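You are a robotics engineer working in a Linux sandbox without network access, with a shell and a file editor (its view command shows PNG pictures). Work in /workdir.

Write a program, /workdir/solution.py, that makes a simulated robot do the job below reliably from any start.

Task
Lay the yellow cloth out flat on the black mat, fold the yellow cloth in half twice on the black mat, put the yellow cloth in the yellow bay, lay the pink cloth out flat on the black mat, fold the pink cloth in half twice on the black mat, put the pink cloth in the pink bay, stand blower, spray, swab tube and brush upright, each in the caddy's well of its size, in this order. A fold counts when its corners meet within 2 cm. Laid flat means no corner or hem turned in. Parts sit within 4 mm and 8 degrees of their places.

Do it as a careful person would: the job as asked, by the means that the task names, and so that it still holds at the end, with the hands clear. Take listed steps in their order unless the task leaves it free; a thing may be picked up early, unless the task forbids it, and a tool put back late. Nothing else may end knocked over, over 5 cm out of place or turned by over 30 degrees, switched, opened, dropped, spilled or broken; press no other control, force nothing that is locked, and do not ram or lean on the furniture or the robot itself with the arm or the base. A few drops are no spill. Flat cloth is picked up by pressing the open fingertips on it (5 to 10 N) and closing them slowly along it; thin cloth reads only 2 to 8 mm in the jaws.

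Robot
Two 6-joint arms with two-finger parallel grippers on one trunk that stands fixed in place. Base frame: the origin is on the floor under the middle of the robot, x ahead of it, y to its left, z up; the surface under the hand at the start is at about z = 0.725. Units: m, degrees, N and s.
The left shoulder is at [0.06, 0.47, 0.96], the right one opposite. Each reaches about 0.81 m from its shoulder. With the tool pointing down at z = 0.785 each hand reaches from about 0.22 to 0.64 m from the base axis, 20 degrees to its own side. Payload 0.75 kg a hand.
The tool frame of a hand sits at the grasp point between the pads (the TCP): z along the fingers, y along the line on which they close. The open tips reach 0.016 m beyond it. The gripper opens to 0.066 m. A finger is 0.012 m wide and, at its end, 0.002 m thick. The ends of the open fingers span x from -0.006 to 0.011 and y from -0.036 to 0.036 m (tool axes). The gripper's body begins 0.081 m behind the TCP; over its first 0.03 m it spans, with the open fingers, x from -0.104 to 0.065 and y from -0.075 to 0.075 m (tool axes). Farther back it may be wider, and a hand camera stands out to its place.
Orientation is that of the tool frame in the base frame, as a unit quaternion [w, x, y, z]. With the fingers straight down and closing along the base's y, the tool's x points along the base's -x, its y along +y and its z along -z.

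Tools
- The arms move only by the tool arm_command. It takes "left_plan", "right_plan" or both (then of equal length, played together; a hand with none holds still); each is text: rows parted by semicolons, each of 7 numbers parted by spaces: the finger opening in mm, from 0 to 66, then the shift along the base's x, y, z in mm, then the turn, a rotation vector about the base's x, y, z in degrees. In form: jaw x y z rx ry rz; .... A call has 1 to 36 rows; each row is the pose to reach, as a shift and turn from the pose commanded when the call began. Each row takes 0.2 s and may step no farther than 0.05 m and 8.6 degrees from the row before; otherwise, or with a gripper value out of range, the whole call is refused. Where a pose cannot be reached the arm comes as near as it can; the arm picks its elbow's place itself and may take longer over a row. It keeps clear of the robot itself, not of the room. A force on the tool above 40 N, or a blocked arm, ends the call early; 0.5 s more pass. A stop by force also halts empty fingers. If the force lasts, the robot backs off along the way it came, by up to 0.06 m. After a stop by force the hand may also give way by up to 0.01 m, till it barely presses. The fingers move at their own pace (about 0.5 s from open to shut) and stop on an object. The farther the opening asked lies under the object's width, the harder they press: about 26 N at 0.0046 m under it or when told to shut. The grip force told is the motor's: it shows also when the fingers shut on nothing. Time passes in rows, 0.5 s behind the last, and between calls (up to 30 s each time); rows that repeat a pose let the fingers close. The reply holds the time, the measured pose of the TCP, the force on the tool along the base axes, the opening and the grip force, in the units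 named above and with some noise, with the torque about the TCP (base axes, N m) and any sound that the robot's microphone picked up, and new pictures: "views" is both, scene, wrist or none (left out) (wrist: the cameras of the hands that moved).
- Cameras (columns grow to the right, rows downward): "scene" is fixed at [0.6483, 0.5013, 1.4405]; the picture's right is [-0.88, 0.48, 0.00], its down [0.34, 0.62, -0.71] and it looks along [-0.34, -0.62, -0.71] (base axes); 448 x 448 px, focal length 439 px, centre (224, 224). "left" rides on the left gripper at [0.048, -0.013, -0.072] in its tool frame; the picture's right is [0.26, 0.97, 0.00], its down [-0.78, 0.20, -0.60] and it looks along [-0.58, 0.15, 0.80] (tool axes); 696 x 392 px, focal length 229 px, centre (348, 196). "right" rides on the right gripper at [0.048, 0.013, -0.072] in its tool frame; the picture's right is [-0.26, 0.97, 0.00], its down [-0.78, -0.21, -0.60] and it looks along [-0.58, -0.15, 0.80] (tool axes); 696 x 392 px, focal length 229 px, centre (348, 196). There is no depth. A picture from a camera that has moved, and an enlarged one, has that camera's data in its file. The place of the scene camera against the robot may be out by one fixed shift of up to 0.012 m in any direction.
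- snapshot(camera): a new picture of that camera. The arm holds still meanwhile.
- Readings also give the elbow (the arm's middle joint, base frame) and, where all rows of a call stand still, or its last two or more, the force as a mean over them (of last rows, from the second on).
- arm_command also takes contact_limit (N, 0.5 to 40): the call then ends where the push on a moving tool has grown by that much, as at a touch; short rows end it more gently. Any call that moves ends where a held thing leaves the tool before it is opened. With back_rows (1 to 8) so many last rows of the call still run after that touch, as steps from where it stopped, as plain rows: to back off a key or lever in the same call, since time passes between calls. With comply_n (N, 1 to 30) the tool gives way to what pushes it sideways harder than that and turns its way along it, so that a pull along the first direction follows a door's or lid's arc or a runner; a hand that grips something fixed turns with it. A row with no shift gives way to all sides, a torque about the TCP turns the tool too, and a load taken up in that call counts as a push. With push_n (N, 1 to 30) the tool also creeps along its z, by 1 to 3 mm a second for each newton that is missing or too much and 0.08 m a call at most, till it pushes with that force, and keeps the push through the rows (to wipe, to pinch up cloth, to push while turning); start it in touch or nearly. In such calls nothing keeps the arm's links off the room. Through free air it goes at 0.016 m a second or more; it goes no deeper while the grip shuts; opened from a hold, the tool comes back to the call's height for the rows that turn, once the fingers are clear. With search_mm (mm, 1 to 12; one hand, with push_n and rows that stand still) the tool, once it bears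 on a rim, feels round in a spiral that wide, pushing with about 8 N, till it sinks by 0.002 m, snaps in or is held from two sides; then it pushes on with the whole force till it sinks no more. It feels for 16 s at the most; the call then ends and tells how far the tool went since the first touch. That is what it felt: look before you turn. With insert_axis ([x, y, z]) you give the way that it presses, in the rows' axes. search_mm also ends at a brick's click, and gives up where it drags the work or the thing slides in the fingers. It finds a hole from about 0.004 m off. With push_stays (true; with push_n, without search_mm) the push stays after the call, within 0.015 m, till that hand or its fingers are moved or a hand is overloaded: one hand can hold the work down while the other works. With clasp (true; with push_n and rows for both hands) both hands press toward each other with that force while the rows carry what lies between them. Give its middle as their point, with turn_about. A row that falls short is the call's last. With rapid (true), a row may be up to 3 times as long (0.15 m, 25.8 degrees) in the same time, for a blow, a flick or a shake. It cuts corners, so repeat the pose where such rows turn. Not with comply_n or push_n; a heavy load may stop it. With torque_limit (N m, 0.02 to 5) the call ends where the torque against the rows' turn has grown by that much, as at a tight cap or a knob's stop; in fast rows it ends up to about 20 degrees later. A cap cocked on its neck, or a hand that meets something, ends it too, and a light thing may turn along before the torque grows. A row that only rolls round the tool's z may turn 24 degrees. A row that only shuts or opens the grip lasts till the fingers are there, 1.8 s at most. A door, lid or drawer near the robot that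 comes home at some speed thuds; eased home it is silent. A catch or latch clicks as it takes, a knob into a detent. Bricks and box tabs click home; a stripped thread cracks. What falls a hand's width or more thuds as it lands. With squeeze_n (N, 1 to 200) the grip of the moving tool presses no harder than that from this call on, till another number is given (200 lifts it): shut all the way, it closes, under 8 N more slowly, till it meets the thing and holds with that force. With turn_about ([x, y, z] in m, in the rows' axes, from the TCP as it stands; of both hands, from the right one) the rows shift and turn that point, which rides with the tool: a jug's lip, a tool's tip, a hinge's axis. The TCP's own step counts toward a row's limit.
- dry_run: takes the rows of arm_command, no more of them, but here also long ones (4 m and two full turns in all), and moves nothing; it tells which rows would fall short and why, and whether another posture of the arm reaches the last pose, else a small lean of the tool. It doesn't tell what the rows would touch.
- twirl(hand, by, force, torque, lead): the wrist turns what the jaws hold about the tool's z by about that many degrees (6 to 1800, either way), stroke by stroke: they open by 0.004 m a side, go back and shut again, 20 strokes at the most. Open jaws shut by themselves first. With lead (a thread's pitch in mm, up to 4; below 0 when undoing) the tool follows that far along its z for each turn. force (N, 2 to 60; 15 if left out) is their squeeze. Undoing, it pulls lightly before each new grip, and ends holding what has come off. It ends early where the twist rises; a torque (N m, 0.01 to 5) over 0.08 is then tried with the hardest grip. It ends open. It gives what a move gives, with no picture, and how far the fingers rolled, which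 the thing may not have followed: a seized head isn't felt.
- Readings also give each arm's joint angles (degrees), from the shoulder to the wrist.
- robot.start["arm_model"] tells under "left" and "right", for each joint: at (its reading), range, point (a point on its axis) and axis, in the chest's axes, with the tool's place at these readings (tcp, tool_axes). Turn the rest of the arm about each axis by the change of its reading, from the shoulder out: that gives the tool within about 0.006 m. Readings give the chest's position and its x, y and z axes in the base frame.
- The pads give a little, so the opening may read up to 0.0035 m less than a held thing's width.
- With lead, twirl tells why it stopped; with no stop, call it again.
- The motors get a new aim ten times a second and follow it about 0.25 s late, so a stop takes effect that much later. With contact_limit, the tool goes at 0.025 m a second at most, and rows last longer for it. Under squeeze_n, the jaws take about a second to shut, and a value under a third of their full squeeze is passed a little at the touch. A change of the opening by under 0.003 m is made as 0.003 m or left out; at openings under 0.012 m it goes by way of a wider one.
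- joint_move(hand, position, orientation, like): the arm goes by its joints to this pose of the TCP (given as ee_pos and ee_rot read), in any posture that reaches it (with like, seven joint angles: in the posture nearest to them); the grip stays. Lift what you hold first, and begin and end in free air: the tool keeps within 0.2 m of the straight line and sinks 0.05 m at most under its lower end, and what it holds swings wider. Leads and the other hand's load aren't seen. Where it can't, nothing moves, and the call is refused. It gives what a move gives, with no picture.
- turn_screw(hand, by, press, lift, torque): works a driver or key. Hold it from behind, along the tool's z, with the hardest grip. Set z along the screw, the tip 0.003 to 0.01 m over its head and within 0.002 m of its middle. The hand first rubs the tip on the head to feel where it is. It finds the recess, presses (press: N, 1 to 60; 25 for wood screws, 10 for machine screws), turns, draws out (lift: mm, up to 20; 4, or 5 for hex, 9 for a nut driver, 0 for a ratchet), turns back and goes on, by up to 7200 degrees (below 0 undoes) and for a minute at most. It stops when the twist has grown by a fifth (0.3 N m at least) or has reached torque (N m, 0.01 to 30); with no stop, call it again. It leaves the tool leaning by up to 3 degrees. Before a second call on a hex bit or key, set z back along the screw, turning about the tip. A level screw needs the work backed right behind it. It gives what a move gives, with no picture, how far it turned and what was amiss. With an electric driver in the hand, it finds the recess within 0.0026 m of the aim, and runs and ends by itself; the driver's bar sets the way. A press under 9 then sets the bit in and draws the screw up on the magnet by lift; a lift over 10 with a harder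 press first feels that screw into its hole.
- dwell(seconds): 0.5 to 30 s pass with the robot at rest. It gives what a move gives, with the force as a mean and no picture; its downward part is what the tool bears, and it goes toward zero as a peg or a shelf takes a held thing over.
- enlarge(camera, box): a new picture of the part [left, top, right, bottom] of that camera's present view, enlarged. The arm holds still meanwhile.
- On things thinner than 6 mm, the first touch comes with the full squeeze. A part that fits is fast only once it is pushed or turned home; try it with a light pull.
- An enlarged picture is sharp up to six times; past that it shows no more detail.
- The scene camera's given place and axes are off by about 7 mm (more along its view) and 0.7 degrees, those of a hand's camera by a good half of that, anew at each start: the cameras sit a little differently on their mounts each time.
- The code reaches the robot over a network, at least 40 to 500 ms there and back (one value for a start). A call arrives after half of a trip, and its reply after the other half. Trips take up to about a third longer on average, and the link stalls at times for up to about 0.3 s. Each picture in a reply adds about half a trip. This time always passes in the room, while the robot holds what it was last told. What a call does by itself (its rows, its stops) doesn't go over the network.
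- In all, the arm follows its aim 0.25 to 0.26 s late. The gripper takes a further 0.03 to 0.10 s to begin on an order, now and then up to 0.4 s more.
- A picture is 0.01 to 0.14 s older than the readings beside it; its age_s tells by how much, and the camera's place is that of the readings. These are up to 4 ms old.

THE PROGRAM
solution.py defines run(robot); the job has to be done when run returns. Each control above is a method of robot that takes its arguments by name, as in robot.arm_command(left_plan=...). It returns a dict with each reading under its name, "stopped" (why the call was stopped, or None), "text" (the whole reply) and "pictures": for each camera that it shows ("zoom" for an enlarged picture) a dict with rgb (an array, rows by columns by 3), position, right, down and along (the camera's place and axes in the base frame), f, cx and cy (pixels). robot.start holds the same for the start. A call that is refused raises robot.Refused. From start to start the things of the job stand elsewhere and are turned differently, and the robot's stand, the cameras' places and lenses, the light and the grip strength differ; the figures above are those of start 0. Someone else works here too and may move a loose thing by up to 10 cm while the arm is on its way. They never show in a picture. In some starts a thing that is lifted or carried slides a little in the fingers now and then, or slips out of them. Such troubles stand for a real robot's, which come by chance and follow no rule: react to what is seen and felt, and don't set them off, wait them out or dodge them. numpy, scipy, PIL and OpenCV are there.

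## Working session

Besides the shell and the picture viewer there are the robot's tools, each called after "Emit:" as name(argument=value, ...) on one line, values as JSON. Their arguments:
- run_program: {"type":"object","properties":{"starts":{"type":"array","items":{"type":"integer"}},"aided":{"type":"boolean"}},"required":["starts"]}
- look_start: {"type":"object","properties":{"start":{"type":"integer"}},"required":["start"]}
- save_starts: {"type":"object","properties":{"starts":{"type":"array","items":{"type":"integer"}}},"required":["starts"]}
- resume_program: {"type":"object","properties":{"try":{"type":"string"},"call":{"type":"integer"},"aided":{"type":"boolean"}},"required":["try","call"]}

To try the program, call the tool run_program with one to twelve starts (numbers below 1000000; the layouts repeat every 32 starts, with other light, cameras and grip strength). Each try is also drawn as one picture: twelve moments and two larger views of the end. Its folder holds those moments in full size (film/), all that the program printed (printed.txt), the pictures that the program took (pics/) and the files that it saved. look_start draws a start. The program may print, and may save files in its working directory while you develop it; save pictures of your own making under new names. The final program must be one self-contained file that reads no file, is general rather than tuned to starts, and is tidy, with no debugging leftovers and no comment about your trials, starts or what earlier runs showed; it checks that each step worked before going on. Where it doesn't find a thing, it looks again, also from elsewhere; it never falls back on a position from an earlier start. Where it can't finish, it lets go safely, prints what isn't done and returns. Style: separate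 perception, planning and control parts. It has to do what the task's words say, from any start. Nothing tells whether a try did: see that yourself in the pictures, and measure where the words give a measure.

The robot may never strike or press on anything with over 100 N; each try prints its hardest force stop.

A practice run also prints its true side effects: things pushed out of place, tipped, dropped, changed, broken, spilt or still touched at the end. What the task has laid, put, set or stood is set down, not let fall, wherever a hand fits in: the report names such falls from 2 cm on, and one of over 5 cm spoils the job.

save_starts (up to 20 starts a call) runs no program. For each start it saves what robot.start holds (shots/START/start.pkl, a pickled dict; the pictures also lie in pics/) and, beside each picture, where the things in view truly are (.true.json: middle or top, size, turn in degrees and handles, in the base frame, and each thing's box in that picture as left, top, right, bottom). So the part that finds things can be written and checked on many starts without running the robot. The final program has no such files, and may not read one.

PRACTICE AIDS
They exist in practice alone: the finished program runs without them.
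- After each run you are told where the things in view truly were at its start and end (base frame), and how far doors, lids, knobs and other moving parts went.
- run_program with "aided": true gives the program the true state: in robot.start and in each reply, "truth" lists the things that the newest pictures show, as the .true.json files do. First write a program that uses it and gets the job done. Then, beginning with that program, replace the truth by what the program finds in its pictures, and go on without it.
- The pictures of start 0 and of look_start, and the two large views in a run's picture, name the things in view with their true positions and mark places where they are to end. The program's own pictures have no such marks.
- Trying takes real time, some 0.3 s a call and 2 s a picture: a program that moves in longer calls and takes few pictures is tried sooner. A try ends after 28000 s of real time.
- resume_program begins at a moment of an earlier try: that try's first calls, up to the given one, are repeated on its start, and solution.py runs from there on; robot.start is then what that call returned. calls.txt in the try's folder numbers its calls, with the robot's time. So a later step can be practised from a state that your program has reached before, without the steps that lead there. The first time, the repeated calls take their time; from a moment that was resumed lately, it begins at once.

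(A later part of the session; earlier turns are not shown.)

```bash
cd /workdir; cat src/d_control.py src/e_job.py src/c_planning.py
```

```text
# --------------------------------------------------------------------------------------
# Control: the arms and the cameras
# --------------------------------------------------------------------------------------
ROW_TIME = 0.2
JOINT_LAG = np.radians([0.12, 0.6, 0.3, 0.0, 0.0, 0.0])
TRIM_LIMIT = np.array([0.025] * 3 + [0.06] * 3)
STIFFNESS = 1400.0


class Unfinished(Exception):
    """A step of the job cannot be done."""


class Rig:
    """Moves the hands to calibrated poses. It keeps track of the commanded pose, since the
    robot's rows count from there, and trims away what the soft joints lag behind it."""

    def __init__(self, robot):
        self.robot, self.reading = robot, robot.start
        chest = np.array(robot.start["chest position"])
        self.kinematics = {hand: Kinematics(robot.start["arm_model"][hand], chest) for hand in HANDS}
        self.calibration = Calibration(self.kinematics, robot.start)
        self.commanded = {hand: read_pose(self.reading, hand) for hand in HANDS}
        self.aim = {hand: self.pose(hand) for hand in HANDS}
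        self.trim = {hand: np.zeros(6) for hand in HANDS}
        self.leaning = {hand: np.zeros(6) for hand in HANDS}
        self.adrift = set()
        self.samples = {hand: View(robot.start["pictures"][hand], hand, self.calibration, robot.start) for hand in HANDS}
        self.jaw = {hand: min(1000 * self.reading[hand + "_width"], FULL_OPEN) for hand in HANDS}

    def pose(self, hand):
        """Where the tool truly is."""
        return self.calibration.correction(hand, joint_angles(self.reading, hand)) @ read_pose(self.reading, hand)

    def width(self, hand):
        return self.reading[hand + "_width"]

    def force(self, hand):
        return np.array(self.reading.get(hand + "_mean force", self.reading[hand + "_ft_force"]))

    def joints_for(self, hand, pose):
        return self.kinematics[hand].inverse(self.calibration.as_read(hand, pose))[0]

    def command_for(self, hand, pose):
        """The command that leads the pose by what the joints' friction will hold back."""
        arm, read = self.kinematics[hand], self.calibration.as_read(hand, pose)
        q = arm.inverse(read)[0]
        ahead = arm.forward(q + JOINT_LAG * self.leaning[hand]) @ arm.forward(q).inverse() @ read
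        return Pose(ahead.p + self.trim[hand][:3], turn(self.trim[hand][3:]) @ ahead.R)

    def lean_into(self, hand, before, after):
        """Notes which way each joint last moves on the way between two poses."""
        share = max(0.0, 1 - 0.015 / max(norm(after.p - before.p), 0.002 * before.angle_to(after), 1e-6))
        change = self.joints_for(hand, after) - self.joints_for(hand, before.toward(after, share))
        self.leaning[hand] = np.clip(self.leaning[hand] + change / np.radians(0.2), -1, 1)

    def play(self, rows, **options):
        """Sends rows of (commanded pose, opening) for each hand. Gives why it stopped, if it did."""
        count = len(next(iter(rows.values())))
        for first in range(0, count, 36):
            plans = {}
            for hand, part in rows.items():
                origin = self.commanded[hand]
                numbers = [(jaw, *(1000 * (pose.p - origin.p)), *np.degrees(turn_vector(pose.R @ origin.R.T)))
                           for pose, jaw in part[first:first + 36]]
                plans[hand + "_plan"] = "; ".join(" ".join(f"{v:.3f}" for v in row) for row in numbers)
            self.reading = self.robot.arm_command(**plans, **options)
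            short = re.search(r"out of reach\D*(\d+)", self.reading["text"])
            last = first + int(short.group(1)) if short else min(first + 36, count)
            for hand, part in rows.items():
                self.commanded[hand], self.jaw[hand] = part[last - 1]
            if self.reading["stopped"] or short:
                dbg("STOP", self.reading["stopped"], self.reading["text"][:200].split("\ntime")[0])  #dbg
                for hand in rows:
                    self.aim[hand], self.trim[hand] = self.pose(hand), np.zeros(6)
                    if self.reading["stopped"] or hand + " hand out of reach" in self.reading["text"]:
                        self.commanded[hand] = read_pose(self.reading, hand)
                self.adrift |= set(rows) if short else set()
                return self.reading["stopped"] or "out of reach"
        return None

    def follow(self, paths, speed=0.2, jaws=None, pause=0, **options):
        """Takes the hands together through their lists of poses, at `speed` at the most."""
        paths = {hand: path if isinstance(path, list) else [path] for hand, path in paths.items()}
        jaws = {**self.jaw, **(jaws or {})}
        marks, lengths = {hand: [self.commanded[hand]] for hand in paths}, [0.0]
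        for goals in zip(*paths.values()):
            for hand, goal in zip(paths, goals):
                self.lean_into(hand, self.aim[hand], goal)
                self.aim[hand] = goal
            goals = {hand: self.command_for(hand, self.aim[hand]) for hand in paths}
            lengths.append(lengths[-1] + 1e-6 + max(
                max(norm(goal.p - marks[hand][-1].p) / min(speed * ROW_TIME, 0.048), marks[hand][-1].angle_to(goal) / 8.2)
                for hand, goal in goals.items()))
            for hand, goal in goals.items():
                marks[hand].append(goal)
        count = int(np.ceil(lengths[-1]))
        shares = np.interp(np.linspace(0, lengths[-1], count + 1)[1:], lengths, np.arange(len(lengths)))
        legs = np.minimum(shares.astype(int), len(lengths) - 2)
        rows = {hand: [(poses[leg].toward(poses[leg + 1], share - leg), jaws[hand]) for leg, share in zip(legs, shares)]
                + [(poses[-1], jaws[hand])] * pause for hand, poses in marks.items()}
        return self.play(rows, **options)

    def recover(self, hand):
        """Gives a hand that fell short of a row, or whose wrist has flipped over, a known
        command again, in the posture that the plans assume."""
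        if hand not in self.adrift and joint_angles(self.reading, hand)[4] > 0:
            return
        dbg("RECOVER", hand)  #dbg
        self.follow({hand: self.pose(hand).shifted(max(0.0, 0.87 - self.pose(hand).tip[2]) * UP)})
        like = np.insert(np.degrees(self.kinematics[hand].inverse(REST[hand])[0]), 2, 0.0)
        x, y, z, w = Rotation.from_matrix(REST[hand].R).as_quat()
        self.reading = self.robot.joint_move(hand=hand, position=REST[hand].p.tolist(), orientation=[w, x, y, z], like=like.tolist())
        self.commanded[hand], self.aim[hand], self.trim[hand] = read_pose(self.reading, hand), self.pose(hand), np.zeros(6)
        self.adrift.discard(hand)

    def travel(self, goals, over=0.84, **options):
        """Takes empty hands to their goals: up to the height `over`, across by the joints,
        so that no wrist runs into its end, and down."""
        paths = {}
        for hand, goal in goals.items():
            self.recover(hand)
            start, end = (pose.shifted(max(0.0, over - pose.tip[2]) * UP) for pose in (self.aim[hand], goal))
            paths[hand] = joint_path(self.kinematics[hand], start, end) + [goal]
        return self.follow(paths, speed=0.24, **options)

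    def miss(self, hand):
        """Shift and turn from where the tool is to where it was aimed."""
        pose, aim = self.pose(hand), self.aim[hand]
        return np.concatenate([aim.p - pose.p, turn_vector(aim.R @ pose.R.T)])

    def settle(self, hands, within=0.0015, tries=4, axes=(1, 1, 1)):
        """Trims the command till the tools rest at their aims. Gives whether they do."""
        weights = np.array([*axes, 1, 1, 1], float)
        for _ in range(tries):
            off = [hand for hand in hands if norm(self.miss(hand)[:3] * axes) > within
                   or norm(self.miss(hand)[3:]) > np.radians(1.5)]
            if not off:
                return True
            for hand in off:
                miss = weights * self.miss(hand)
                self.lean_into(hand, self.aim[hand].shifted(-miss[:3]), self.aim[hand])
                self.trim[hand] = np.clip(self.trim[hand] + 0.6 * miss, -TRIM_LIMIT, TRIM_LIMIT)
            if self.follow({hand: self.aim[hand] for hand in off}, pause=1):
                return False
        return all(norm(self.miss(hand)[:3] * axes) <= within for hand in hands)

    def grip(self, jaws, rows=1, **options):
        """Changes the openings evenly over so many rows; the hands hold still."""
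        return self.play({hand: [(self.commanded[hand], self.jaw[hand] + (jaw - self.jaw[hand]) * (k + 1) / rows)
                                 for k in range(rows)] for hand, jaw in jaws.items()}, **options)

    def press(self, forces, deepest=0.014):
        """Lowers the hands, which are just over the surface, till each bears on it with its force."""
        sunk = {hand: 0.0 for hand in forces}
        for _ in range(5):
            steps = {hand: np.clip((force - self.force(hand)[2]) / STIFFNESS, -0.004, deepest - sunk[hand])
                     for hand, force in forces.items()}
            steps = {hand: step for hand, step in steps.items() if abs(step) > 0.001}
            if not steps:
                break
            for hand, step in steps.items():
                sunk[hand] += step
                self.aim[hand] = self.aim[hand].shifted(-step * UP)
            self.play({hand: [(self.commanded[hand].shifted(-step * UP), self.jaw[hand])] * 3 for hand, step in steps.items()})

    def shift(self, shifts, **options):
        return self.follow({hand: self.aim[hand].shifted(shift) for hand, shift in shifts.items()}, **options)

    def rest(self, *hands):
        self.travel({hand: REST[hand] for hand in hands}, over=0.87)

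    def approach(self, grasps):
        """Brings the open fingertips just over their places. Gives whether they got there."""
        staging = {hand: grasp.pose.shifted(0.06 * UP) for hand, grasp in grasps.items()}
        if len(grasps) == 2:
            apart = room_to_turn(staging)
            staging = {hand: within_reach(self.kinematics[hand], pose.shifted(apart[hand])) for hand, pose in staging.items()}
        idle = {hand: REST[hand] for hand in HANDS if hand not in grasps}
        if self.travel({**staging, **idle}, over=0.81, jaws={hand: grasp.opening for hand, grasp in grasps.items()}):
            return False
        if self.follow({hand: [grasp.pose.shifted(height * UP) for height in (0.04, 0.022)] for hand, grasp in grasps.items()},
                       speed=0.1, pause=1):
            return False
        self.settle(grasps, 0.002, 3)
        return True

    def take(self, grasps):
        """Presses the open fingertips on cloth and shuts them slowly. Gives the hands that hold it."""
        if not self.approach(grasps) or self.follow({h: g.pose.shifted(0.002 * UP) for h, g in grasps.items()}, speed=0.05, pause=2):
            return []
        self.press({hand: grasp.force for hand, grasp in grasps.items()})
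        state(self, grasps, "pressed")  #dbg
        steps = {hand: [0.8, 0.6, 0.4, 0.0, 0.0] for hand in grasps}
        rows = {hand: [(self.commanded[hand].shifted((1 - share) * grasp.drift), share * grasp.opening) for share in steps[hand]]
                for hand, grasp in grasps.items()}
        if self.play(rows):
            self.grip({hand: 0.0 for hand in grasps})
        else:
            self.aim.update({hand: self.aim[hand].shifted(grasp.drift) for hand, grasp in grasps.items()})
        dbg("closing error", {h: (mm(self.pose(h).tip - g.shut.tip), mm(g.drift)) for h, g in grasps.items()})  #dbg
        state(self, grasps, "shut")  #dbg
        return self.holding(grasps)

    def holding(self, hands):
        return [hand for hand in hands if self.width(hand) > 0.0003]

    def pursue(self, paths, **options):
        """Follows paths with cloth in the hands, also when it stirs in the fingers."""
        for _ in range(3):
            stop = self.follow(paths, **options)
            if not stop or "left" not in stop.replace("left hand", ""):
                break
            hand, path = next(iter(paths.items()))
            passed = np.argmin([norm(pose.p - self.aim[hand].p) for pose in path])
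            paths = {hand: path[min(passed + 1, len(path) - 1):] for hand, path in paths.items()}
        return stop

    def let_go(self, hands, opening=36.0):
        """Opens the hands and takes them up and apart."""
        self.grip({hand: max(opening, self.jaw[hand]) for hand in hands})
        self.withdraw(hands)

    def withdraw(self, hands):
        poses = {hand: self.aim[hand].shifted(0.06 * UP) for hand in hands}
        apart = room_to_turn(poses) if len(poses) == 2 else {hand: np.zeros(3) for hand in hands}
        self.follow({hand: [within_reach(self.kinematics[hand], pose.shifted(share * apart[hand])) for share in (0, 1)]
                     for hand, pose in poses.items()}, speed=0.15)

    def look(self, camera, box=None):
        """A new view of a camera, or of the part `box` of its picture, enlarged."""
        if box is None:
            picture = self.robot.snapshot(camera=camera)["pictures"][camera]
        else:
            picture = self.robot.enlarge(camera=camera, box=[int(v) for v in box])["pictures"]["zoom"]
        return View(picture, camera, self.calibration, self.reading)

    def face(self, hand, centre, cover, heights):
        """Has a hand's camera look down on a square of the table, with the other hand out of the way."""
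        steps = np.linspace(-cover, cover, 7)
        points = np.array([at_height(centre + np.array(offset), MAT_Z) for offset in itertools.product(steps, steps)])
        pose = viewing_pose(self.kinematics[hand], self.samples[hand], points, heights)
        self.travel({**REST, hand: pose}, over=0.87, jaws={hand: FULL_OPEN}, pause=2)

    def survey(self, hand, centre, cover, margin, heights=(0.48, 0.42, 0.36, 0.30)):
        """An enlarged view of a square of the table, and a plan of it with a margin."""
        self.face(hand, centre, cover, heights)
        grid = Grid(centre - cover - margin, centre + cover + margin, 0.001)
        return self.look_at(hand, grid.points(MAT_Z)[::10, ::10].reshape(-1, 3)), grid

    def look_at(self, hand, points):
        """An enlarged view of the part of a hand's picture that shows these points."""
        sample = self.samples[hand]
        pixels = sample.project(points, self.pose(hand) @ self.calibration.camera_in_tool(hand))[0]
        size = np.array(sample.rgb.shape[1::-1])
        low = np.clip(pixels.min(axis=0), 0, size - 40)
        return self.look(hand, [*low, *np.clip(pixels.max(axis=0), low + 40, size)])


# --------------------------------------------------------------------------------------
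# The job: finding one's bearings
# --------------------------------------------------------------------------------------
def find_mat_and_caddy(rig):
    """Rough places of both, from as many viewpoints as it takes."""
    found, arm = {}, rig.kinematics["right"]
    for spot in [(0.42, -0.2), (0.35, -0.05), (0.38, -0.4), (0.55, -0.25), (0.3, -0.25)]:
        pose = within_reach(arm, Pose(at_height(spot, 1.06), tool_axes(10)))
        rig.follow({"right": pose}, jaws={"right": 0}, pause=1)
        view = rig.look("right")
        for thing in ("mat", "caddy"):
            contrast, place = search_place(view, thing)
            dbg(thing, contrast, place)  #dbg
            if contrast > found.get(thing, (0.065,))[0]:
                found[thing] = (contrast, place)
        if sum(contrast > 0.1 for contrast, _ in found.values()) == 2:
            break
    if len(found) < 2:
        raise Unfinished("the mat and the caddy were not both found")
    return view, {thing: place for thing, (_, place) in found.items()}


def calibrate(rig):
    """Fits both arms' errors and the places of mat and caddy to pictures from many poses."""
    calibration = rig.calibration
    rig.follow({"left": REST["left"]})
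    first, places = find_mat_and_caddy(rig)
    calibration.values.update({(thing, "place"): place for thing, place in places.items()})
    views, world = {"right": [first], "left": []}, [("mat", "place"), ("caddy", "place")]
    errors = {hand: [(hand, part) for part in ("joints", "mount", "stand")] for hand in HANDS}
    for hand, share in (("right", 0.35), ("left", -0.15)):
        target = (1 - share) * places["mat"][:2] + share * places["caddy"][:2]
        for pose in calibration_poses(rig.kinematics[hand], target):
            rig.follow({hand: pose}, jaws={hand: 0}, pause=1)
            views[hand].append(rig.look(hand))
        rig.follow({hand: REST[hand]})
        for count, reaches in ((1, (28, 14, 6)), (3, (20, 8)), (6, (14, 5)), (len(views[hand]), (10, 4))):
            fit_outlines(calibration, views[hand][:count], errors[hand] + world * (hand == "right"), reaches)
    fit_outlines(calibration, views["left"] + views["right"], errors["left"] + errors["right"] + world, (4, 2))
    for hand in HANDS:
        rig.aim[hand] = rig.pose(hand)
        fitting = fit_outlines(calibration, views[hand], errors[hand], (2,))
        dbg(hand, fitting, [np.round(calibration.values[k] * (57.3 if k[1] == "joints" else 1000), 1) for k in errors[hand] + world])  #dbg
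        if fitting < 300:
            raise Unfinished(f"the {hand} camera could not be calibrated")


# --------------------------------------------------------------------------------------
# Planning: poses from which to look
# --------------------------------------------------------------------------------------
REST = {"left": Pose(np.array([0.37, 0.49, 1.04]), tool_axes(0)), "right": Pose(np.array([0.37, -0.53, 1.04]), tool_axes(0))}


def radial(arm, place):
    """Heading from the arm's shoulder to a place."""
    return heading(np.asarray(place)[:2] - arm.shoulder[:2])


def within_reach(arm, pose):
    """The pose, drawn toward the shoulder as far as it takes to reach it."""
    for _ in range(40):
        if arm.inverse(pose)[1] >= 0.015:
            break
        pose = pose.shifted(at_height(-0.01 * direction(radial(arm, pose.p)), 0.0))
    return pose


def joint_path(arm, start, end, count=8):
    """Poses on the way on which the joints turn evenly, never lower than its ends."""
    start, end = within_reach(arm, start), within_reach(arm, end)
    first, last = arm.inverse(start)[0], arm.inverse(end)[0]
    poses = [arm.forward(first + share * (last - first)) for share in np.linspace(0, 1, count)]
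    return [pose.shifted(max(0.0, min(start.tip[2], end.tip[2]) - pose.tip[2]) * UP) for pose in poses]


# The hand as balls (x, y, z in the tool frame, radius).
HAND_BALLS = np.array([(0, 0, -0.01, 0.03), (0, -0.025, -0.055, 0.03), (0, 0.025, -0.055, 0.03), (0, -0.05, -0.1, 0.035),
                       (0, 0.05, -0.1, 0.035), (-0.075, 0, -0.105, 0.038), (-0.03, 0, -0.11, 0.04), (0.04, 0, -0.09, 0.03),
                       (0, 0, -0.15, 0.045), (0, 0, -0.21, 0.045)])


def hands_gap(one, other):
    """The least distance between two hands at these poses."""
    apart = np.linalg.norm(one.apply(HAND_BALLS[:, :3])[:, None] - other.apply(HAND_BALLS[:, :3]), axis=2)
    return float((apart - HAND_BALLS[:, 3] - HAND_BALLS[:, 3:]).min())


def room_to_turn(poses):
    """Shifts that take two hands so far apart that each can turn freely."""
    across = at_height(poses["left"].p - poses["right"].p, 0.0)
    shift = max(0.0, 0.34 - norm(across)) / 2 * unit(across)
    return {"left": shift, "right": -shift}


def calibration_poses(arm, target):
    """Poses that show the target with the arm's joints at well varied angles."""
    outward = radial(arm, target)
    table = [(0, 5, 0, 0.32), (40, 22, 90, 0.30), (-10, 25, 40, 0.20), (-50, 25, -30, 0.27), (-35, 25, -90, 0.31),
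             (5, 22, -100, 0.21), (50, 12, -160, 0.27), (15, 28, 0, 0.33), (-30, 10, 150, 0.24)]
    poses = []
    for yaw, lean, toward, distance in table:
        axes = tool_axes(outward + yaw, lean, outward + toward)
        poses.append(within_reach(arm, Pose(at_height(target, TABLE_Z) - distance * axes[:, 2], axes)))
    return poses


def viewing_pose(arm, sample, points, heights=(0.48, 0.42, 0.36, 0.30)):
    """The pose whose camera sees most of the points past the open fingers, and most
    squarely from above. `sample` is any view of that camera with open fingers."""
    free, camera = sample.free(8), sample.calibration.camera_in_tool(sample.camera)
    free[:6] = free[-6:] = free[:, :6] = free[:, -6:] = False
    middle, size = points.mean(axis=0), np.array(free.shape[::-1]) - 1
    outward, found = radial(arm, middle), []
    sights = [np.append((np.array([column, row]) - sample.centre) / sample.f, 1.0)
              for column in (250, 300, 350, 400, 450) for row in (60, 90, 120, 160)]
    for yaw, lean in itertools.product(range(-60, 61, 20), range(-10, 41, 10)):
        axes = tool_axes(outward + yaw, lean, outward)
        for sight, height in itertools.product(sights, heights):
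            ray = unit(axes @ camera.R @ sight)
            if ray[2] < -0.6:
                eye = Pose(middle + ray * height / ray[2], axes @ camera.R)
                columns, rows = np.clip(sample.project(points, eye)[0], 0, size).astype(int).T
                merit = 4 * free[rows, columns].mean() - np.arccos(-ray[2]) - 0.001 * abs(yaw) - 0.2 * height
                found.append((merit, eye))
    for _, eye in sorted(found, key=lambda entry: -entry[0]):
        if arm.reaches(eye @ camera.inverse()):
            return eye @ camera.inverse()
    raise Unfinished("no pose was found from which to look")
```

```bash
cd /workdir; cat src/e_job3.py dev/x23.py dev/dbg.py dev/build.py dev/t8.py
```

```text
# --------------------------------------------------------------------------------------
# The job: the cleaning tools
# --------------------------------------------------------------------------------------
class ItemJob:
    """Stands the tools in their wells with the right hand, going by that hand's camera."""

    HAND = "right"
    SPOTS = [(-0.13, -0.17), (0.03, -0.17), (0.19, -0.14)]
    FARTHER_SPOTS = [(-0.05, -0.26), (0.12, -0.26), (0.2, 0.02), (0.08, 0.03), (-0.1, 0.03), (-0.1, 0.22), (0.1, 0.22)]

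    def __init__(self, rig):
        self.rig, self.arm = rig, rig.kinematics[self.HAND]
        self.standing, self.wells, self.seated = {}, {}, []

    def others(self, item):
        return {other: pose for other, pose in self.standing.items() if other is not item}

    def survey(self, wanted):
        """Finds the items that are not yet in their wells, and those wells."""
        rig, caddy = self.rig, self.rig.calibration.place("caddy")
        loose, items, wells = [item for item in ITEMS if item not in self.seated], {}, {}
        for count, spot in enumerate(self.SPOTS + self.FARTHER_SPOTS):
            if count >= len(self.SPOTS) and wanted in items and wanted in wells:
                break
            rig.face(self.HAND, caddy.apply([*spot, 0.0])[:2], 0.1, (0.3, 0.34))
            view = rig.look(self.HAND)
            dimg("items", view.rgb); dsave("items", (view, dict(_ST["truth"])))  #dbg
            for item in loose:
                pose, fit = find_standing(view, item)
                merit = fit - norm(pose.p[:2] - view.pose.p[:2]) if fit > 0.6 else -1.0
                if merit > items.get(item, (-1.0,))[0]:
                    items[item] = (merit, pose)
            well, clearness = find_well(view, wanted, caddy.apply([wanted.well_x, WELL_ROW, 0.0]), 0.12)
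            if clearness > wells.get(wanted, (0.42,))[0]:
                wells[wanted] = (clearness, well)
        self.standing = {item: self.standing[item] for item in self.seated} | {item: pose for item, (_, pose) in items.items()}
        self.wells.update({item: well for item, (_, well) in wells.items()})
        dbg("survey", {i.name: (round(m, 2), item_error(rig, i, p)) for i, (m, p) in items.items()}, {i.name: (round(c, 2), mm(w - caddy.apply([i.well_x, WELL_ROW, 0.0])[:2])) for i, (c, w) in wells.items()})  #dbg
        return wanted in items and wanted in wells

    def close_view(self, item, pose, *more):
        points = np.concatenate([item.circles(pose, 8).reshape(-1, 3), *more])
        return self.rig.look_at(self.HAND, np.concatenate([points + shift for shift in 0.008 * np.concatenate([np.eye(3), -np.eye(3)])]))

    def reach_for(self, item):
        """Brings the open fingers round the item, looking on the way whether all still stands
        where it stood. Gives the holds for taking it up and setting it down, or None."""
        rig, hand = self.rig, self.HAND
        for attempt in range(4):
            foot = self.standing[item].p
            holds = plan_holds(self.arm, item, foot, self.wells[item], self.others(item))
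            if holds is None:
                raise Unfinished(f"the {item.name} is out of reach")
            dbg("holds", item.name, [(round(h.yaw), h.lean, round(h.opening)) for h in holds])  #dbg
            hover = holds[0].at(foot).shifted(0.075 * UP)
            if rig.travel({hand: hover}, over=ITEM_TOP + 0.025, jaws={hand: holds[0].opening}, pause=2):
                return None
            view, before = rig.look(hand), dict(self.standing)
            dimg("hover", view.rgb)  #dbg
            seen = {other: find_standing(view, other) for other in ITEMS if other not in self.seated}
            self.standing.update({other: pose for other, (pose, fit) in seen.items() if fit > 0.7})
            dbg("hover", {i.name: (round(f, 2), p and item_error(rig, i, p)) for i, (p, f) in seen.items()})  #dbg
            if seen[item][1] <= 0.7:
                return None
            if all(other in before and norm(pose.p - before[other].p) < 0.012 for other, pose in self.standing.items()):
                break
        else:
            return None
        pose = holds[0].at(self.standing[item].p)
        rig.follow({hand: pose.shifted(0.075 * UP)}, pause=1)
        rig.settle([hand], 0.002, 2)
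        if rig.follow({hand: pose}, speed=0.08, pause=1):
            return None
        rig.settle([hand], 0.0015, 3)
        return holds

    def take(self, item, hold):
        """Shuts the fingers on the item. Gives its pose in the tool's frame, or None."""
        rig, hand = self.rig, self.HAND
        for _ in range(2):
            view = self.close_view(item, self.standing[item])
            pose, fit = fit_item(view, item, self.standing[item], [0.01, 0.01, 0, 0, 0, 0])
            off = hold.at(pose.p).p - rig.pose(hand).p
            dimg("round", outlined(view, item, pose)); dbg("round", round(fit, 2), mm(off), item_error(rig, item, pose))  #dbg
            if fit < 0.65 or norm(off) > 0.012:
                return None
            self.standing[item] = pose
            if norm(off[:2]) < 0.0025:
                break
            rig.follow({hand: hold.at(pose.p)}, pause=1)
            rig.settle([hand], 0.0015, 2)
        in_tool, width = rig.pose(hand).inverse() @ pose, 2000 * item.radii.max()
        rig.grip({hand: width + 4}, rows=2)
        rig.grip({hand: 0.0}, squeeze_n=item.squeeze)
        rig.grip({hand: 0.0}, rows=2)
        state(rig, [hand], "shut")  #dbg
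        in_tool.p[1] -= in_tool.apply(item.grip_height * UP)[1]
        return in_tool if self.holds(item) else None

    def holds(self, item):
        return abs(self.rig.width(self.HAND) - 2 * item.radii.max() + 0.002) < 0.007

    def sight(self, item, in_tool):
        """Looks past the held item at its well. Gives its pose in the tool's frame and the well's place, or None."""
        rig, well = self.rig, self.wells[item]
        guess = rig.pose(self.HAND) @ in_tool
        view = self.close_view(item, guess, item.circles(upright(well, CADDY_TOP), 8)[1])
        pose, fit = fit_item(view, item, guess, [0.002, 0.002, 0.005, 0.03, 0.03, 0])
        found, clearness = find_well(view, item, well, 0.012, view.free(2) & ~hidden_by(view, item, pose))
        dimg("over", outlined(view, item, pose, found)); dsave("over", (view, guess, well, dict(_ST["truth"])))  #dbg
        dbg("over", "fit %.2f clear %.2f" % (fit, clearness), "slid", mm(pose.p - guess.p), "tilt", np.round(57.3 * pose.R[:2, 2], 1), "well", mm(found - well), "off", mm(pose.p - at_height(found, CADDY_TOP)), item_truth(item))  #dbg
        return (rig.pose(self.HAND).inverse() @ pose, found) if fit > 0.6 and clearness > 0.15 else None

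    def home_in(self, in_tool, well):
        """Brings the item's foot just over the well's rim. Each try comes the same way, so that
        the joints' friction holds the hand back alike and can be trimmed away."""
        rig, hand = self.rig, self.HAND
        held = rig.pose(hand) @ in_tool
        goal = Pose(at_height(well, CADDY_TOP + 0.005), turn(np.cross(held.R[:, 2], UP)) @ held.R) @ in_tool.inverse()
        for _ in range(5):
            rig.follow({hand: [run_up(self.arm, goal), goal]}, speed=0.04, pause=2)
            miss = (goal @ in_tool).p - (rig.pose(hand) @ in_tool).p
            dbg("home", mm(miss), np.round(57.3 * rig.miss(hand)[3:], 1))  #dbg
            if norm(miss[:2]) < 0.0008 and abs(miss[2]) < 0.003:
                break
            rig.trim[hand][:3] += 0.85 * miss

    def lower(self, item, in_tool):
        """Lowers the aligned item into its well. Gives whether it went in."""
        rig, hand = self.rig, self.HAND
        foot = (rig.pose(hand) @ in_tool).p[2]
        depth = min(foot - WELL_FLOOR, rig.pose(hand).tip[2] - CADDY_TOP - 0.003)
        for step in (foot - CADDY_TOP + 0.008, depth - (foot - CADDY_TOP + 0.008)):
            stop = rig.shift({hand: -step * UP}, speed=0.03, pause=2)
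            dbg("lower", mm(step), "miss", mm(rig.miss(hand)[:3]), rig.force(hand).round(1), mm(rig.width(hand)))  #dbg
            if stop or rig.miss(hand)[2] < -0.005:
                return False
        return True

    def release(self, hold):
        rig, hand = self.rig, self.HAND
        rig.grip({hand: 1000 * rig.width(hand)})
        rig.grip({hand: hold.opening}, rows=3)
        rig.follow({hand: within_reach(self.arm, rig.aim[hand].shifted(0.075 * UP))}, speed=0.08, pause=1)

    def is_seated(self, item, well):
        view = self.close_view(item, upright(well, WELL_FLOOR))
        pose, fit = fit_item(view, item, upright(well, WELL_FLOOR), [0.004, 0.004, 0.01, 0.05, 0.05, 0])
        dimg("seated", outlined(view, item, pose)); dsave("seated", (view, well, dict(_ST["truth"])))  #dbg
        dbg("seated", round(fit, 2), mm(pose.p - at_height(well, WELL_FLOOR)), np.round(57.3 * pose.R[:2, 2], 1), item_truth(item))  #dbg
        return True

    def stand(self, item):
        rig, hand = self.rig, self.HAND
        for _ in range(4):
            if not self.survey(item):
                continue
            holds = self.reach_for(item)
            in_tool = holds and self.take(item, holds[0])
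            if not in_tool:
                dbg("NOT TAKEN")  #dbg
                self.release(Hold(item, 0, 0, rig.jaw[hand] or FULL_OPEN))
                continue
            path = carrying_path(self.arm, *holds, self.standing[item].p, at_height(self.wells[item], 0.0), self.others(item))
            rig.follow({hand: path[:1]}, speed=0.08)
            stop = rig.follow({hand: path[1:]}, speed=0.12, pause=2)
            state(rig, [hand], "carried %s at %.3f" % (stop, path[0].p[2] - item.grip_height))  #dbg
            aligned = not stop and self.holds(item) and self.sight(item, in_tool)
            if not aligned:
                raise Unfinished("align")
            self.home_in(*aligned)
            dbg("homed", item_truth(item))  #dbg
            if not self.lower(item, aligned[0]):
                raise Unfinished("lower")
            self.release(holds[1])
            if self.is_seated(item, aligned[1]):
                self.seated.append(item)
                self.standing[item] = upright(aligned[1], WELL_FLOOR)
                return
        raise Unfinished(f"the {item.name} could not be stood in its well")
def run(robot):
    rig=Rig(robot); calibrate(rig); job=ItemJob(rig)
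    try:
        for item in ITEMS: checkpoint(job,item.colour); job.stand(item)
    except Unfinished as e: dbg('UNFINISHED',e)
import pickle, time, os, traceback
np.set_printoptions(precision=4,suppress=True,linewidth=200)
_ST={'n':0,'log':[],'truth':{},'t':0,'img':0}
def dbg(*a):
    with open('dbg.txt','a') as f: print(f"[{_ST['n']} {_ST['t']:.0f}s]",*a,file=f)
def dimg(name,im):
    _ST['img']+=1
    os.makedirs('d',exist_ok=True); cv2.imwrite(f"d/{_ST['n']:03d}_{name}.png",im[...,::-1] if im.ndim==3 else im)
def dsave(name,obj):
    os.makedirs('d',exist_ok=True); pickle.dump(obj,open(f"d/{_ST['n']:03d}_{name}.pkl",'wb'))
def _truth(r):
    T=r.get('truth')
    if isinstance(T,dict): T=T.get('things',[])
    for t in T or []: _ST['truth'][t['name']]=t
def truth(n): return _ST['truth'].get(n)
class Tap:
    def __init__(s,robot): s._r=robot; s.start=robot.start; s.Refused=robot.Refused; _truth(robot.start)
    def __getattr__(s,n):
        f=getattr(s._r,n)
        def g(**k):
            t=time.time()
            try: r=f(**k)
            except Exception as e:
                _ST['n']+=1; dbg('REFUSED',n,e); raise
            _ST['n']+=1; _ST['t']=r.get('time',_ST['t']); _truth(r)
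            _ST['log'].append((_ST['n'],n,k,{a:b for a,b in r.items() if a!='pictures'},time.time()-t))
            return r
        return g
def checkpoint(obj,name=''):
    """state for resume_program"""
    rig=obj.rig if hasattr(obj,'rig') else obj
    robot=rig.robot; rig.robot=None
    os.makedirs('ck',exist_ok=True); pickle.dump((obj,_ST['n'],_ST['truth']),open(f"ck/{_ST['n']:03d}{name}.pkl",'wb')); rig.robot=robot
class _U(pickle.Unpickler):
    def find_class(s,m,n):
        if n in globals() and isinstance(globals()[n],type) and not m.startswith(('numpy','scipy','builtins')): return globals()[n]
        return super().find_class(m,n)
def dload(f): return _U(open(f,'rb')).load()
def restore(f,robot):
    obj,_ST['n'],T=dload(f); _ST['truth'].update(T); rig=obj.rig if hasattr(obj,'rig') else obj
    rig.robot=robot
    return obj
def wrap_run(f):
    def run(robot):
        import sys,types
        m=sys.modules.get(Pose.__module__)
        if m is None or getattr(m,'Pose',None) is not Pose:
            m=types.ModuleType(Pose.__module__); m.__dict__.update(globals()); sys.modules[Pose.__module__]=m
        t=time.time()
        try: f(Tap(robot))
        except Exception:
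            dbg(traceback.format_exc()); raise
        finally:
            dbg('real time %.0f cpu %.0f'%(time.time()-t,time.process_time())); pickle.dump(_ST['log'],open('log.pkl','wb'))
    return run
def mm(v): return np.round(np.array(v,float)*1000,1).tolist()
def state(rig,hs,name): dbg(name,{h:(np.round(rig.pose(h).tip*1000).astype(int).tolist(),rig.force(h).round(1).tolist(),mm(rig.width(h))) for h in hs})
def true_corners(rig,colour=None):
    t=truth((colour or _ST.get('cloth','yellow'))+' cloth'); m=truth('black mat')
    if not t or not m: return None
    c=np.array(t['own_corners']); x,y,a=rig.calibration.values['mat','place']
    c[:,:2]=(c[:,:2]-m['top'][:2])@about_z(np.degrees(a))[:2,:2].T+[x,y]; return c
def spread_of(colour):
    t=truth(colour+' cloth')
    if t:
        c=np.array(t['own_corners']); c=c[np.argsort(c[:,2])]; dbg('REL',np.round((c-c[0])[1:]*1000).astype(int).tolist(),'max %.0f'%(1000*max(norm(a-b) for a in c for b in c)),t['centre'],t['top_z'])
def report(job,S):
    t=truth(job.colour+' cloth'); _ST['tc']=true_corners(job.rig,job.colour)
    dbg('see',job.colour,'area %.2f'%(S.area/CLOTH_SIDE**2),*(('open',t['lies_open'],'top',t['top_z']) if t else ()))
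    if t and S.area<0.58*CLOTH_SIDE**2:
        c=np.array(t['own_corners']); D=sorted((norm(c[i]-c[j]),i,j) for i in range(4) for j in range(i))
        if D[5][0]<0.06: spread_of(job.colour)
        elif D[1][0]<0.05: dbg('PAIRS',[np.round((c[i]-c[j])*np.sign(c[i][2]-c[j][2])*1000).astype(int).tolist() for _,i,j in D[:2]])
    dsave('see',(S.view,S.grid,dict(_ST['truth'])))
def draw(S,view,name,marks=(),dots=()):
    g=Grid(S.centre-0.2,S.centre+0.2,0.001); im,k=g.sample(view,view.rgb,CLOTH_Z); im[~k]//=3; im=im.copy()
    P=lambda p: tuple(int(round(v)) for v in g.cells(p)[::-1])
    for c in S.corners:
        cv2.putText(im,f'{c.angle:.0f}/{c.crookedness*1000:.1f}',P(c.point-0.016*c.inward+[0.004,-0.025]),0,0.42,(0,200,255),1)
    if _ST.get('tc') is not None:
        for i,c in enumerate(_ST['tc']): cv2.circle(im,P(c),4,(0,255,0),2)
    for a,b in marks: cv2.line(im,P(a),P(b),(255,0,0),3)
    for p in dots: cv2.circle(im,P(p),3,(255,255,255),-1)
    dimg(name,im)
def show(S,name,grasps,handles=None):
    draw(S,S.view,name,[g.fingertips for g in grasps.values()],[h.point for h in (handles or {}).values()])
    if grasps: dbg(name,{h:'yaw %.0f lean %.0f'%(wrap(g.yaw),np.degrees(np.arccos(-g.pose.R[2,2]))) for h,g in grasps.items()})
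def variant():
    m=re.search(r'start(\d+)',os.getcwd()); return int(m.group(1))
def runno(): return int(os.getcwd().split('/')[-1][:3])
ITEM_NAMES={'blower':'air blower','spray':'screen spray','swab tube':'swab tube','brush':'dusting brush'}
def item_truth(item):
    t=truth(ITEM_NAMES[item.name]); c=truth('cleaning caddy')
    if not t or not c: return None
    a=c['yaw']+90; d=about_z(-a)@(np.array(t['centre'])-c['centre'])+[-item.well_x,-0.026-WELL_ROW,0]
    return 'true',mm(d[:2]),'foot',mm(t['foot_top_z'][0]),'tilt',t['tilt']
def item_error(rig,item,pose,well=None):
    t=truth(ITEM_NAMES[item.name]); c=truth('cleaning caddy')
    if not t or not c: return None
    if well is not None: return item_truth(item)
    C=rig.calibration.place('caddy'); p=C.apply(about_z(-c['yaw']-90)@(np.array(t['centre'])-c['centre'])+[0,-0.026,0])
    return np.round(1000*(pose.p-p)[:2]).astype(int).tolist()
def outlined(view,item,pose,well=None):
    im=np.clip(view.rgb*1.4,0,255).astype(np.uint8).copy()
    if pose is not None:
        for p in view.project(pose.apply(Figure(view,item,pose).edges()[0]))[0]: cv2.circle(im,tuple(int(round(v)) for v in np.clip(p,-1e4,1e4)),1,(255,255,0),-1)
    if well is not None:
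        for r in (item.bore,item.bore+WELL_RIM):
            for a in range(0,360,10): cv2.circle(im,tuple(int(round(v)) for v in view.project(at_height(well+r*direction(a),CADDY_TOP))[0]),1,(255,0,255),-1)
    return im
"""build.py [exp file]: dev build keeps #dbg lines; 'final' strips them"""
import sys,glob,re
src=''.join(open(f).read() for f in sorted(glob.glob('/workdir/src/*.py')))
mode=sys.argv[1] if len(sys.argv)>1 else 'dev'
if mode=='final':
    out='\n'.join(l for l in src.split('\n') if not l.rstrip().endswith('#dbg'))
    open('/workdir/solution.py','w').write(out)
else:
    out=src+'\n\n'+open('/workdir/dev/dbg.py').read()
    open('/workdir/dev/sol.py','w').write(out)
    if mode=='lib': sys.exit()
    if mode!='dev': out+='\n\n'+open(mode).read()
    out+='\n\nrun=wrap_run(run)\n'
    open('/workdir/solution.py','w').write(out)
import sys,pickle,glob; sys.path.insert(0,'/workdir/dev')
from sol import *
from sol import _ST
ims=[]
for f in sorted(glob.glob('runs/047*/d/*_over.pkl')):
    v,guess,well,T=dload(f)[:4]; it=min(ITEMS,key=lambda i:abs(v.calibration.place('caddy').inverse().apply(at_height(well,0))[0]-i.well_x))
    F=ItemFinder(v); tool=v.pose@v.calibration.camera_in_tool('right').inverse(); t=time.time()
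    pose,m=F.held_near(it,guess,tool); t=time.time()-t
    pv=Pose(it.grip_height*UP,np.eye(3)); g2=guess@pv@Pose(np.array([0.001,0,0.009]),turn(0.15*guess.R.T@tool.R[:,1]))@pv.inverse(); p2,m2=F.held_near(it,g2,tool)
    w,c=find_well(v,it,well,0.012,v.free(2)&~Figure(v,it,pose).mask(v.rgb.shape,margin=2)); _ST['truth'].update(T)
    print(f[14:20],it.name,'%.2f %.2f'%(m,c),'slid',mm(pose.p-guess.p),'tilt',np.round(57.3*pose.R[:2,2],1),'off',mm(pose.p-at_height(w,CADDY_TOP)),item_truth(it)[1::2],'| again %.2f'%m2,mm(p2.p-pose.p),'%.1fs'%t)
    ims.append(cv2.resize(outlined(v,it,pose,w),None,fx=0.6,fy=0.6,interpolation=cv2.INTER_AREA)[:,70:-70])
while len(ims)%5: ims.append(ims[0]*0)
cv2.imwrite('view/a.png',np.vstack([np.hstack(ims[i:i+5]) for i in range(0,len(ims),5)])[...,::-1])
class R: pass
for f in sorted(glob.glob('runs/047*/d/04[357]_items.pkl'))+sorted(glob.glob('runs/045*/d/*.pkl'))+sorted(glob.glob('runs/044_start[23]/d/*f[13].pkl')):
    v,T=dload(f); _ST['truth'].update(T); r=R(); r.calibration=v.calibration; F=ItemFinder(v); t=time.time()
    print(f[5:24],[(i.name[:2],round(m,2),p and item_error(r,i,p)) for i in ITEMS for p,m in [F.standing(i)] if p],'%.1fs'%(time.time()-t))
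```

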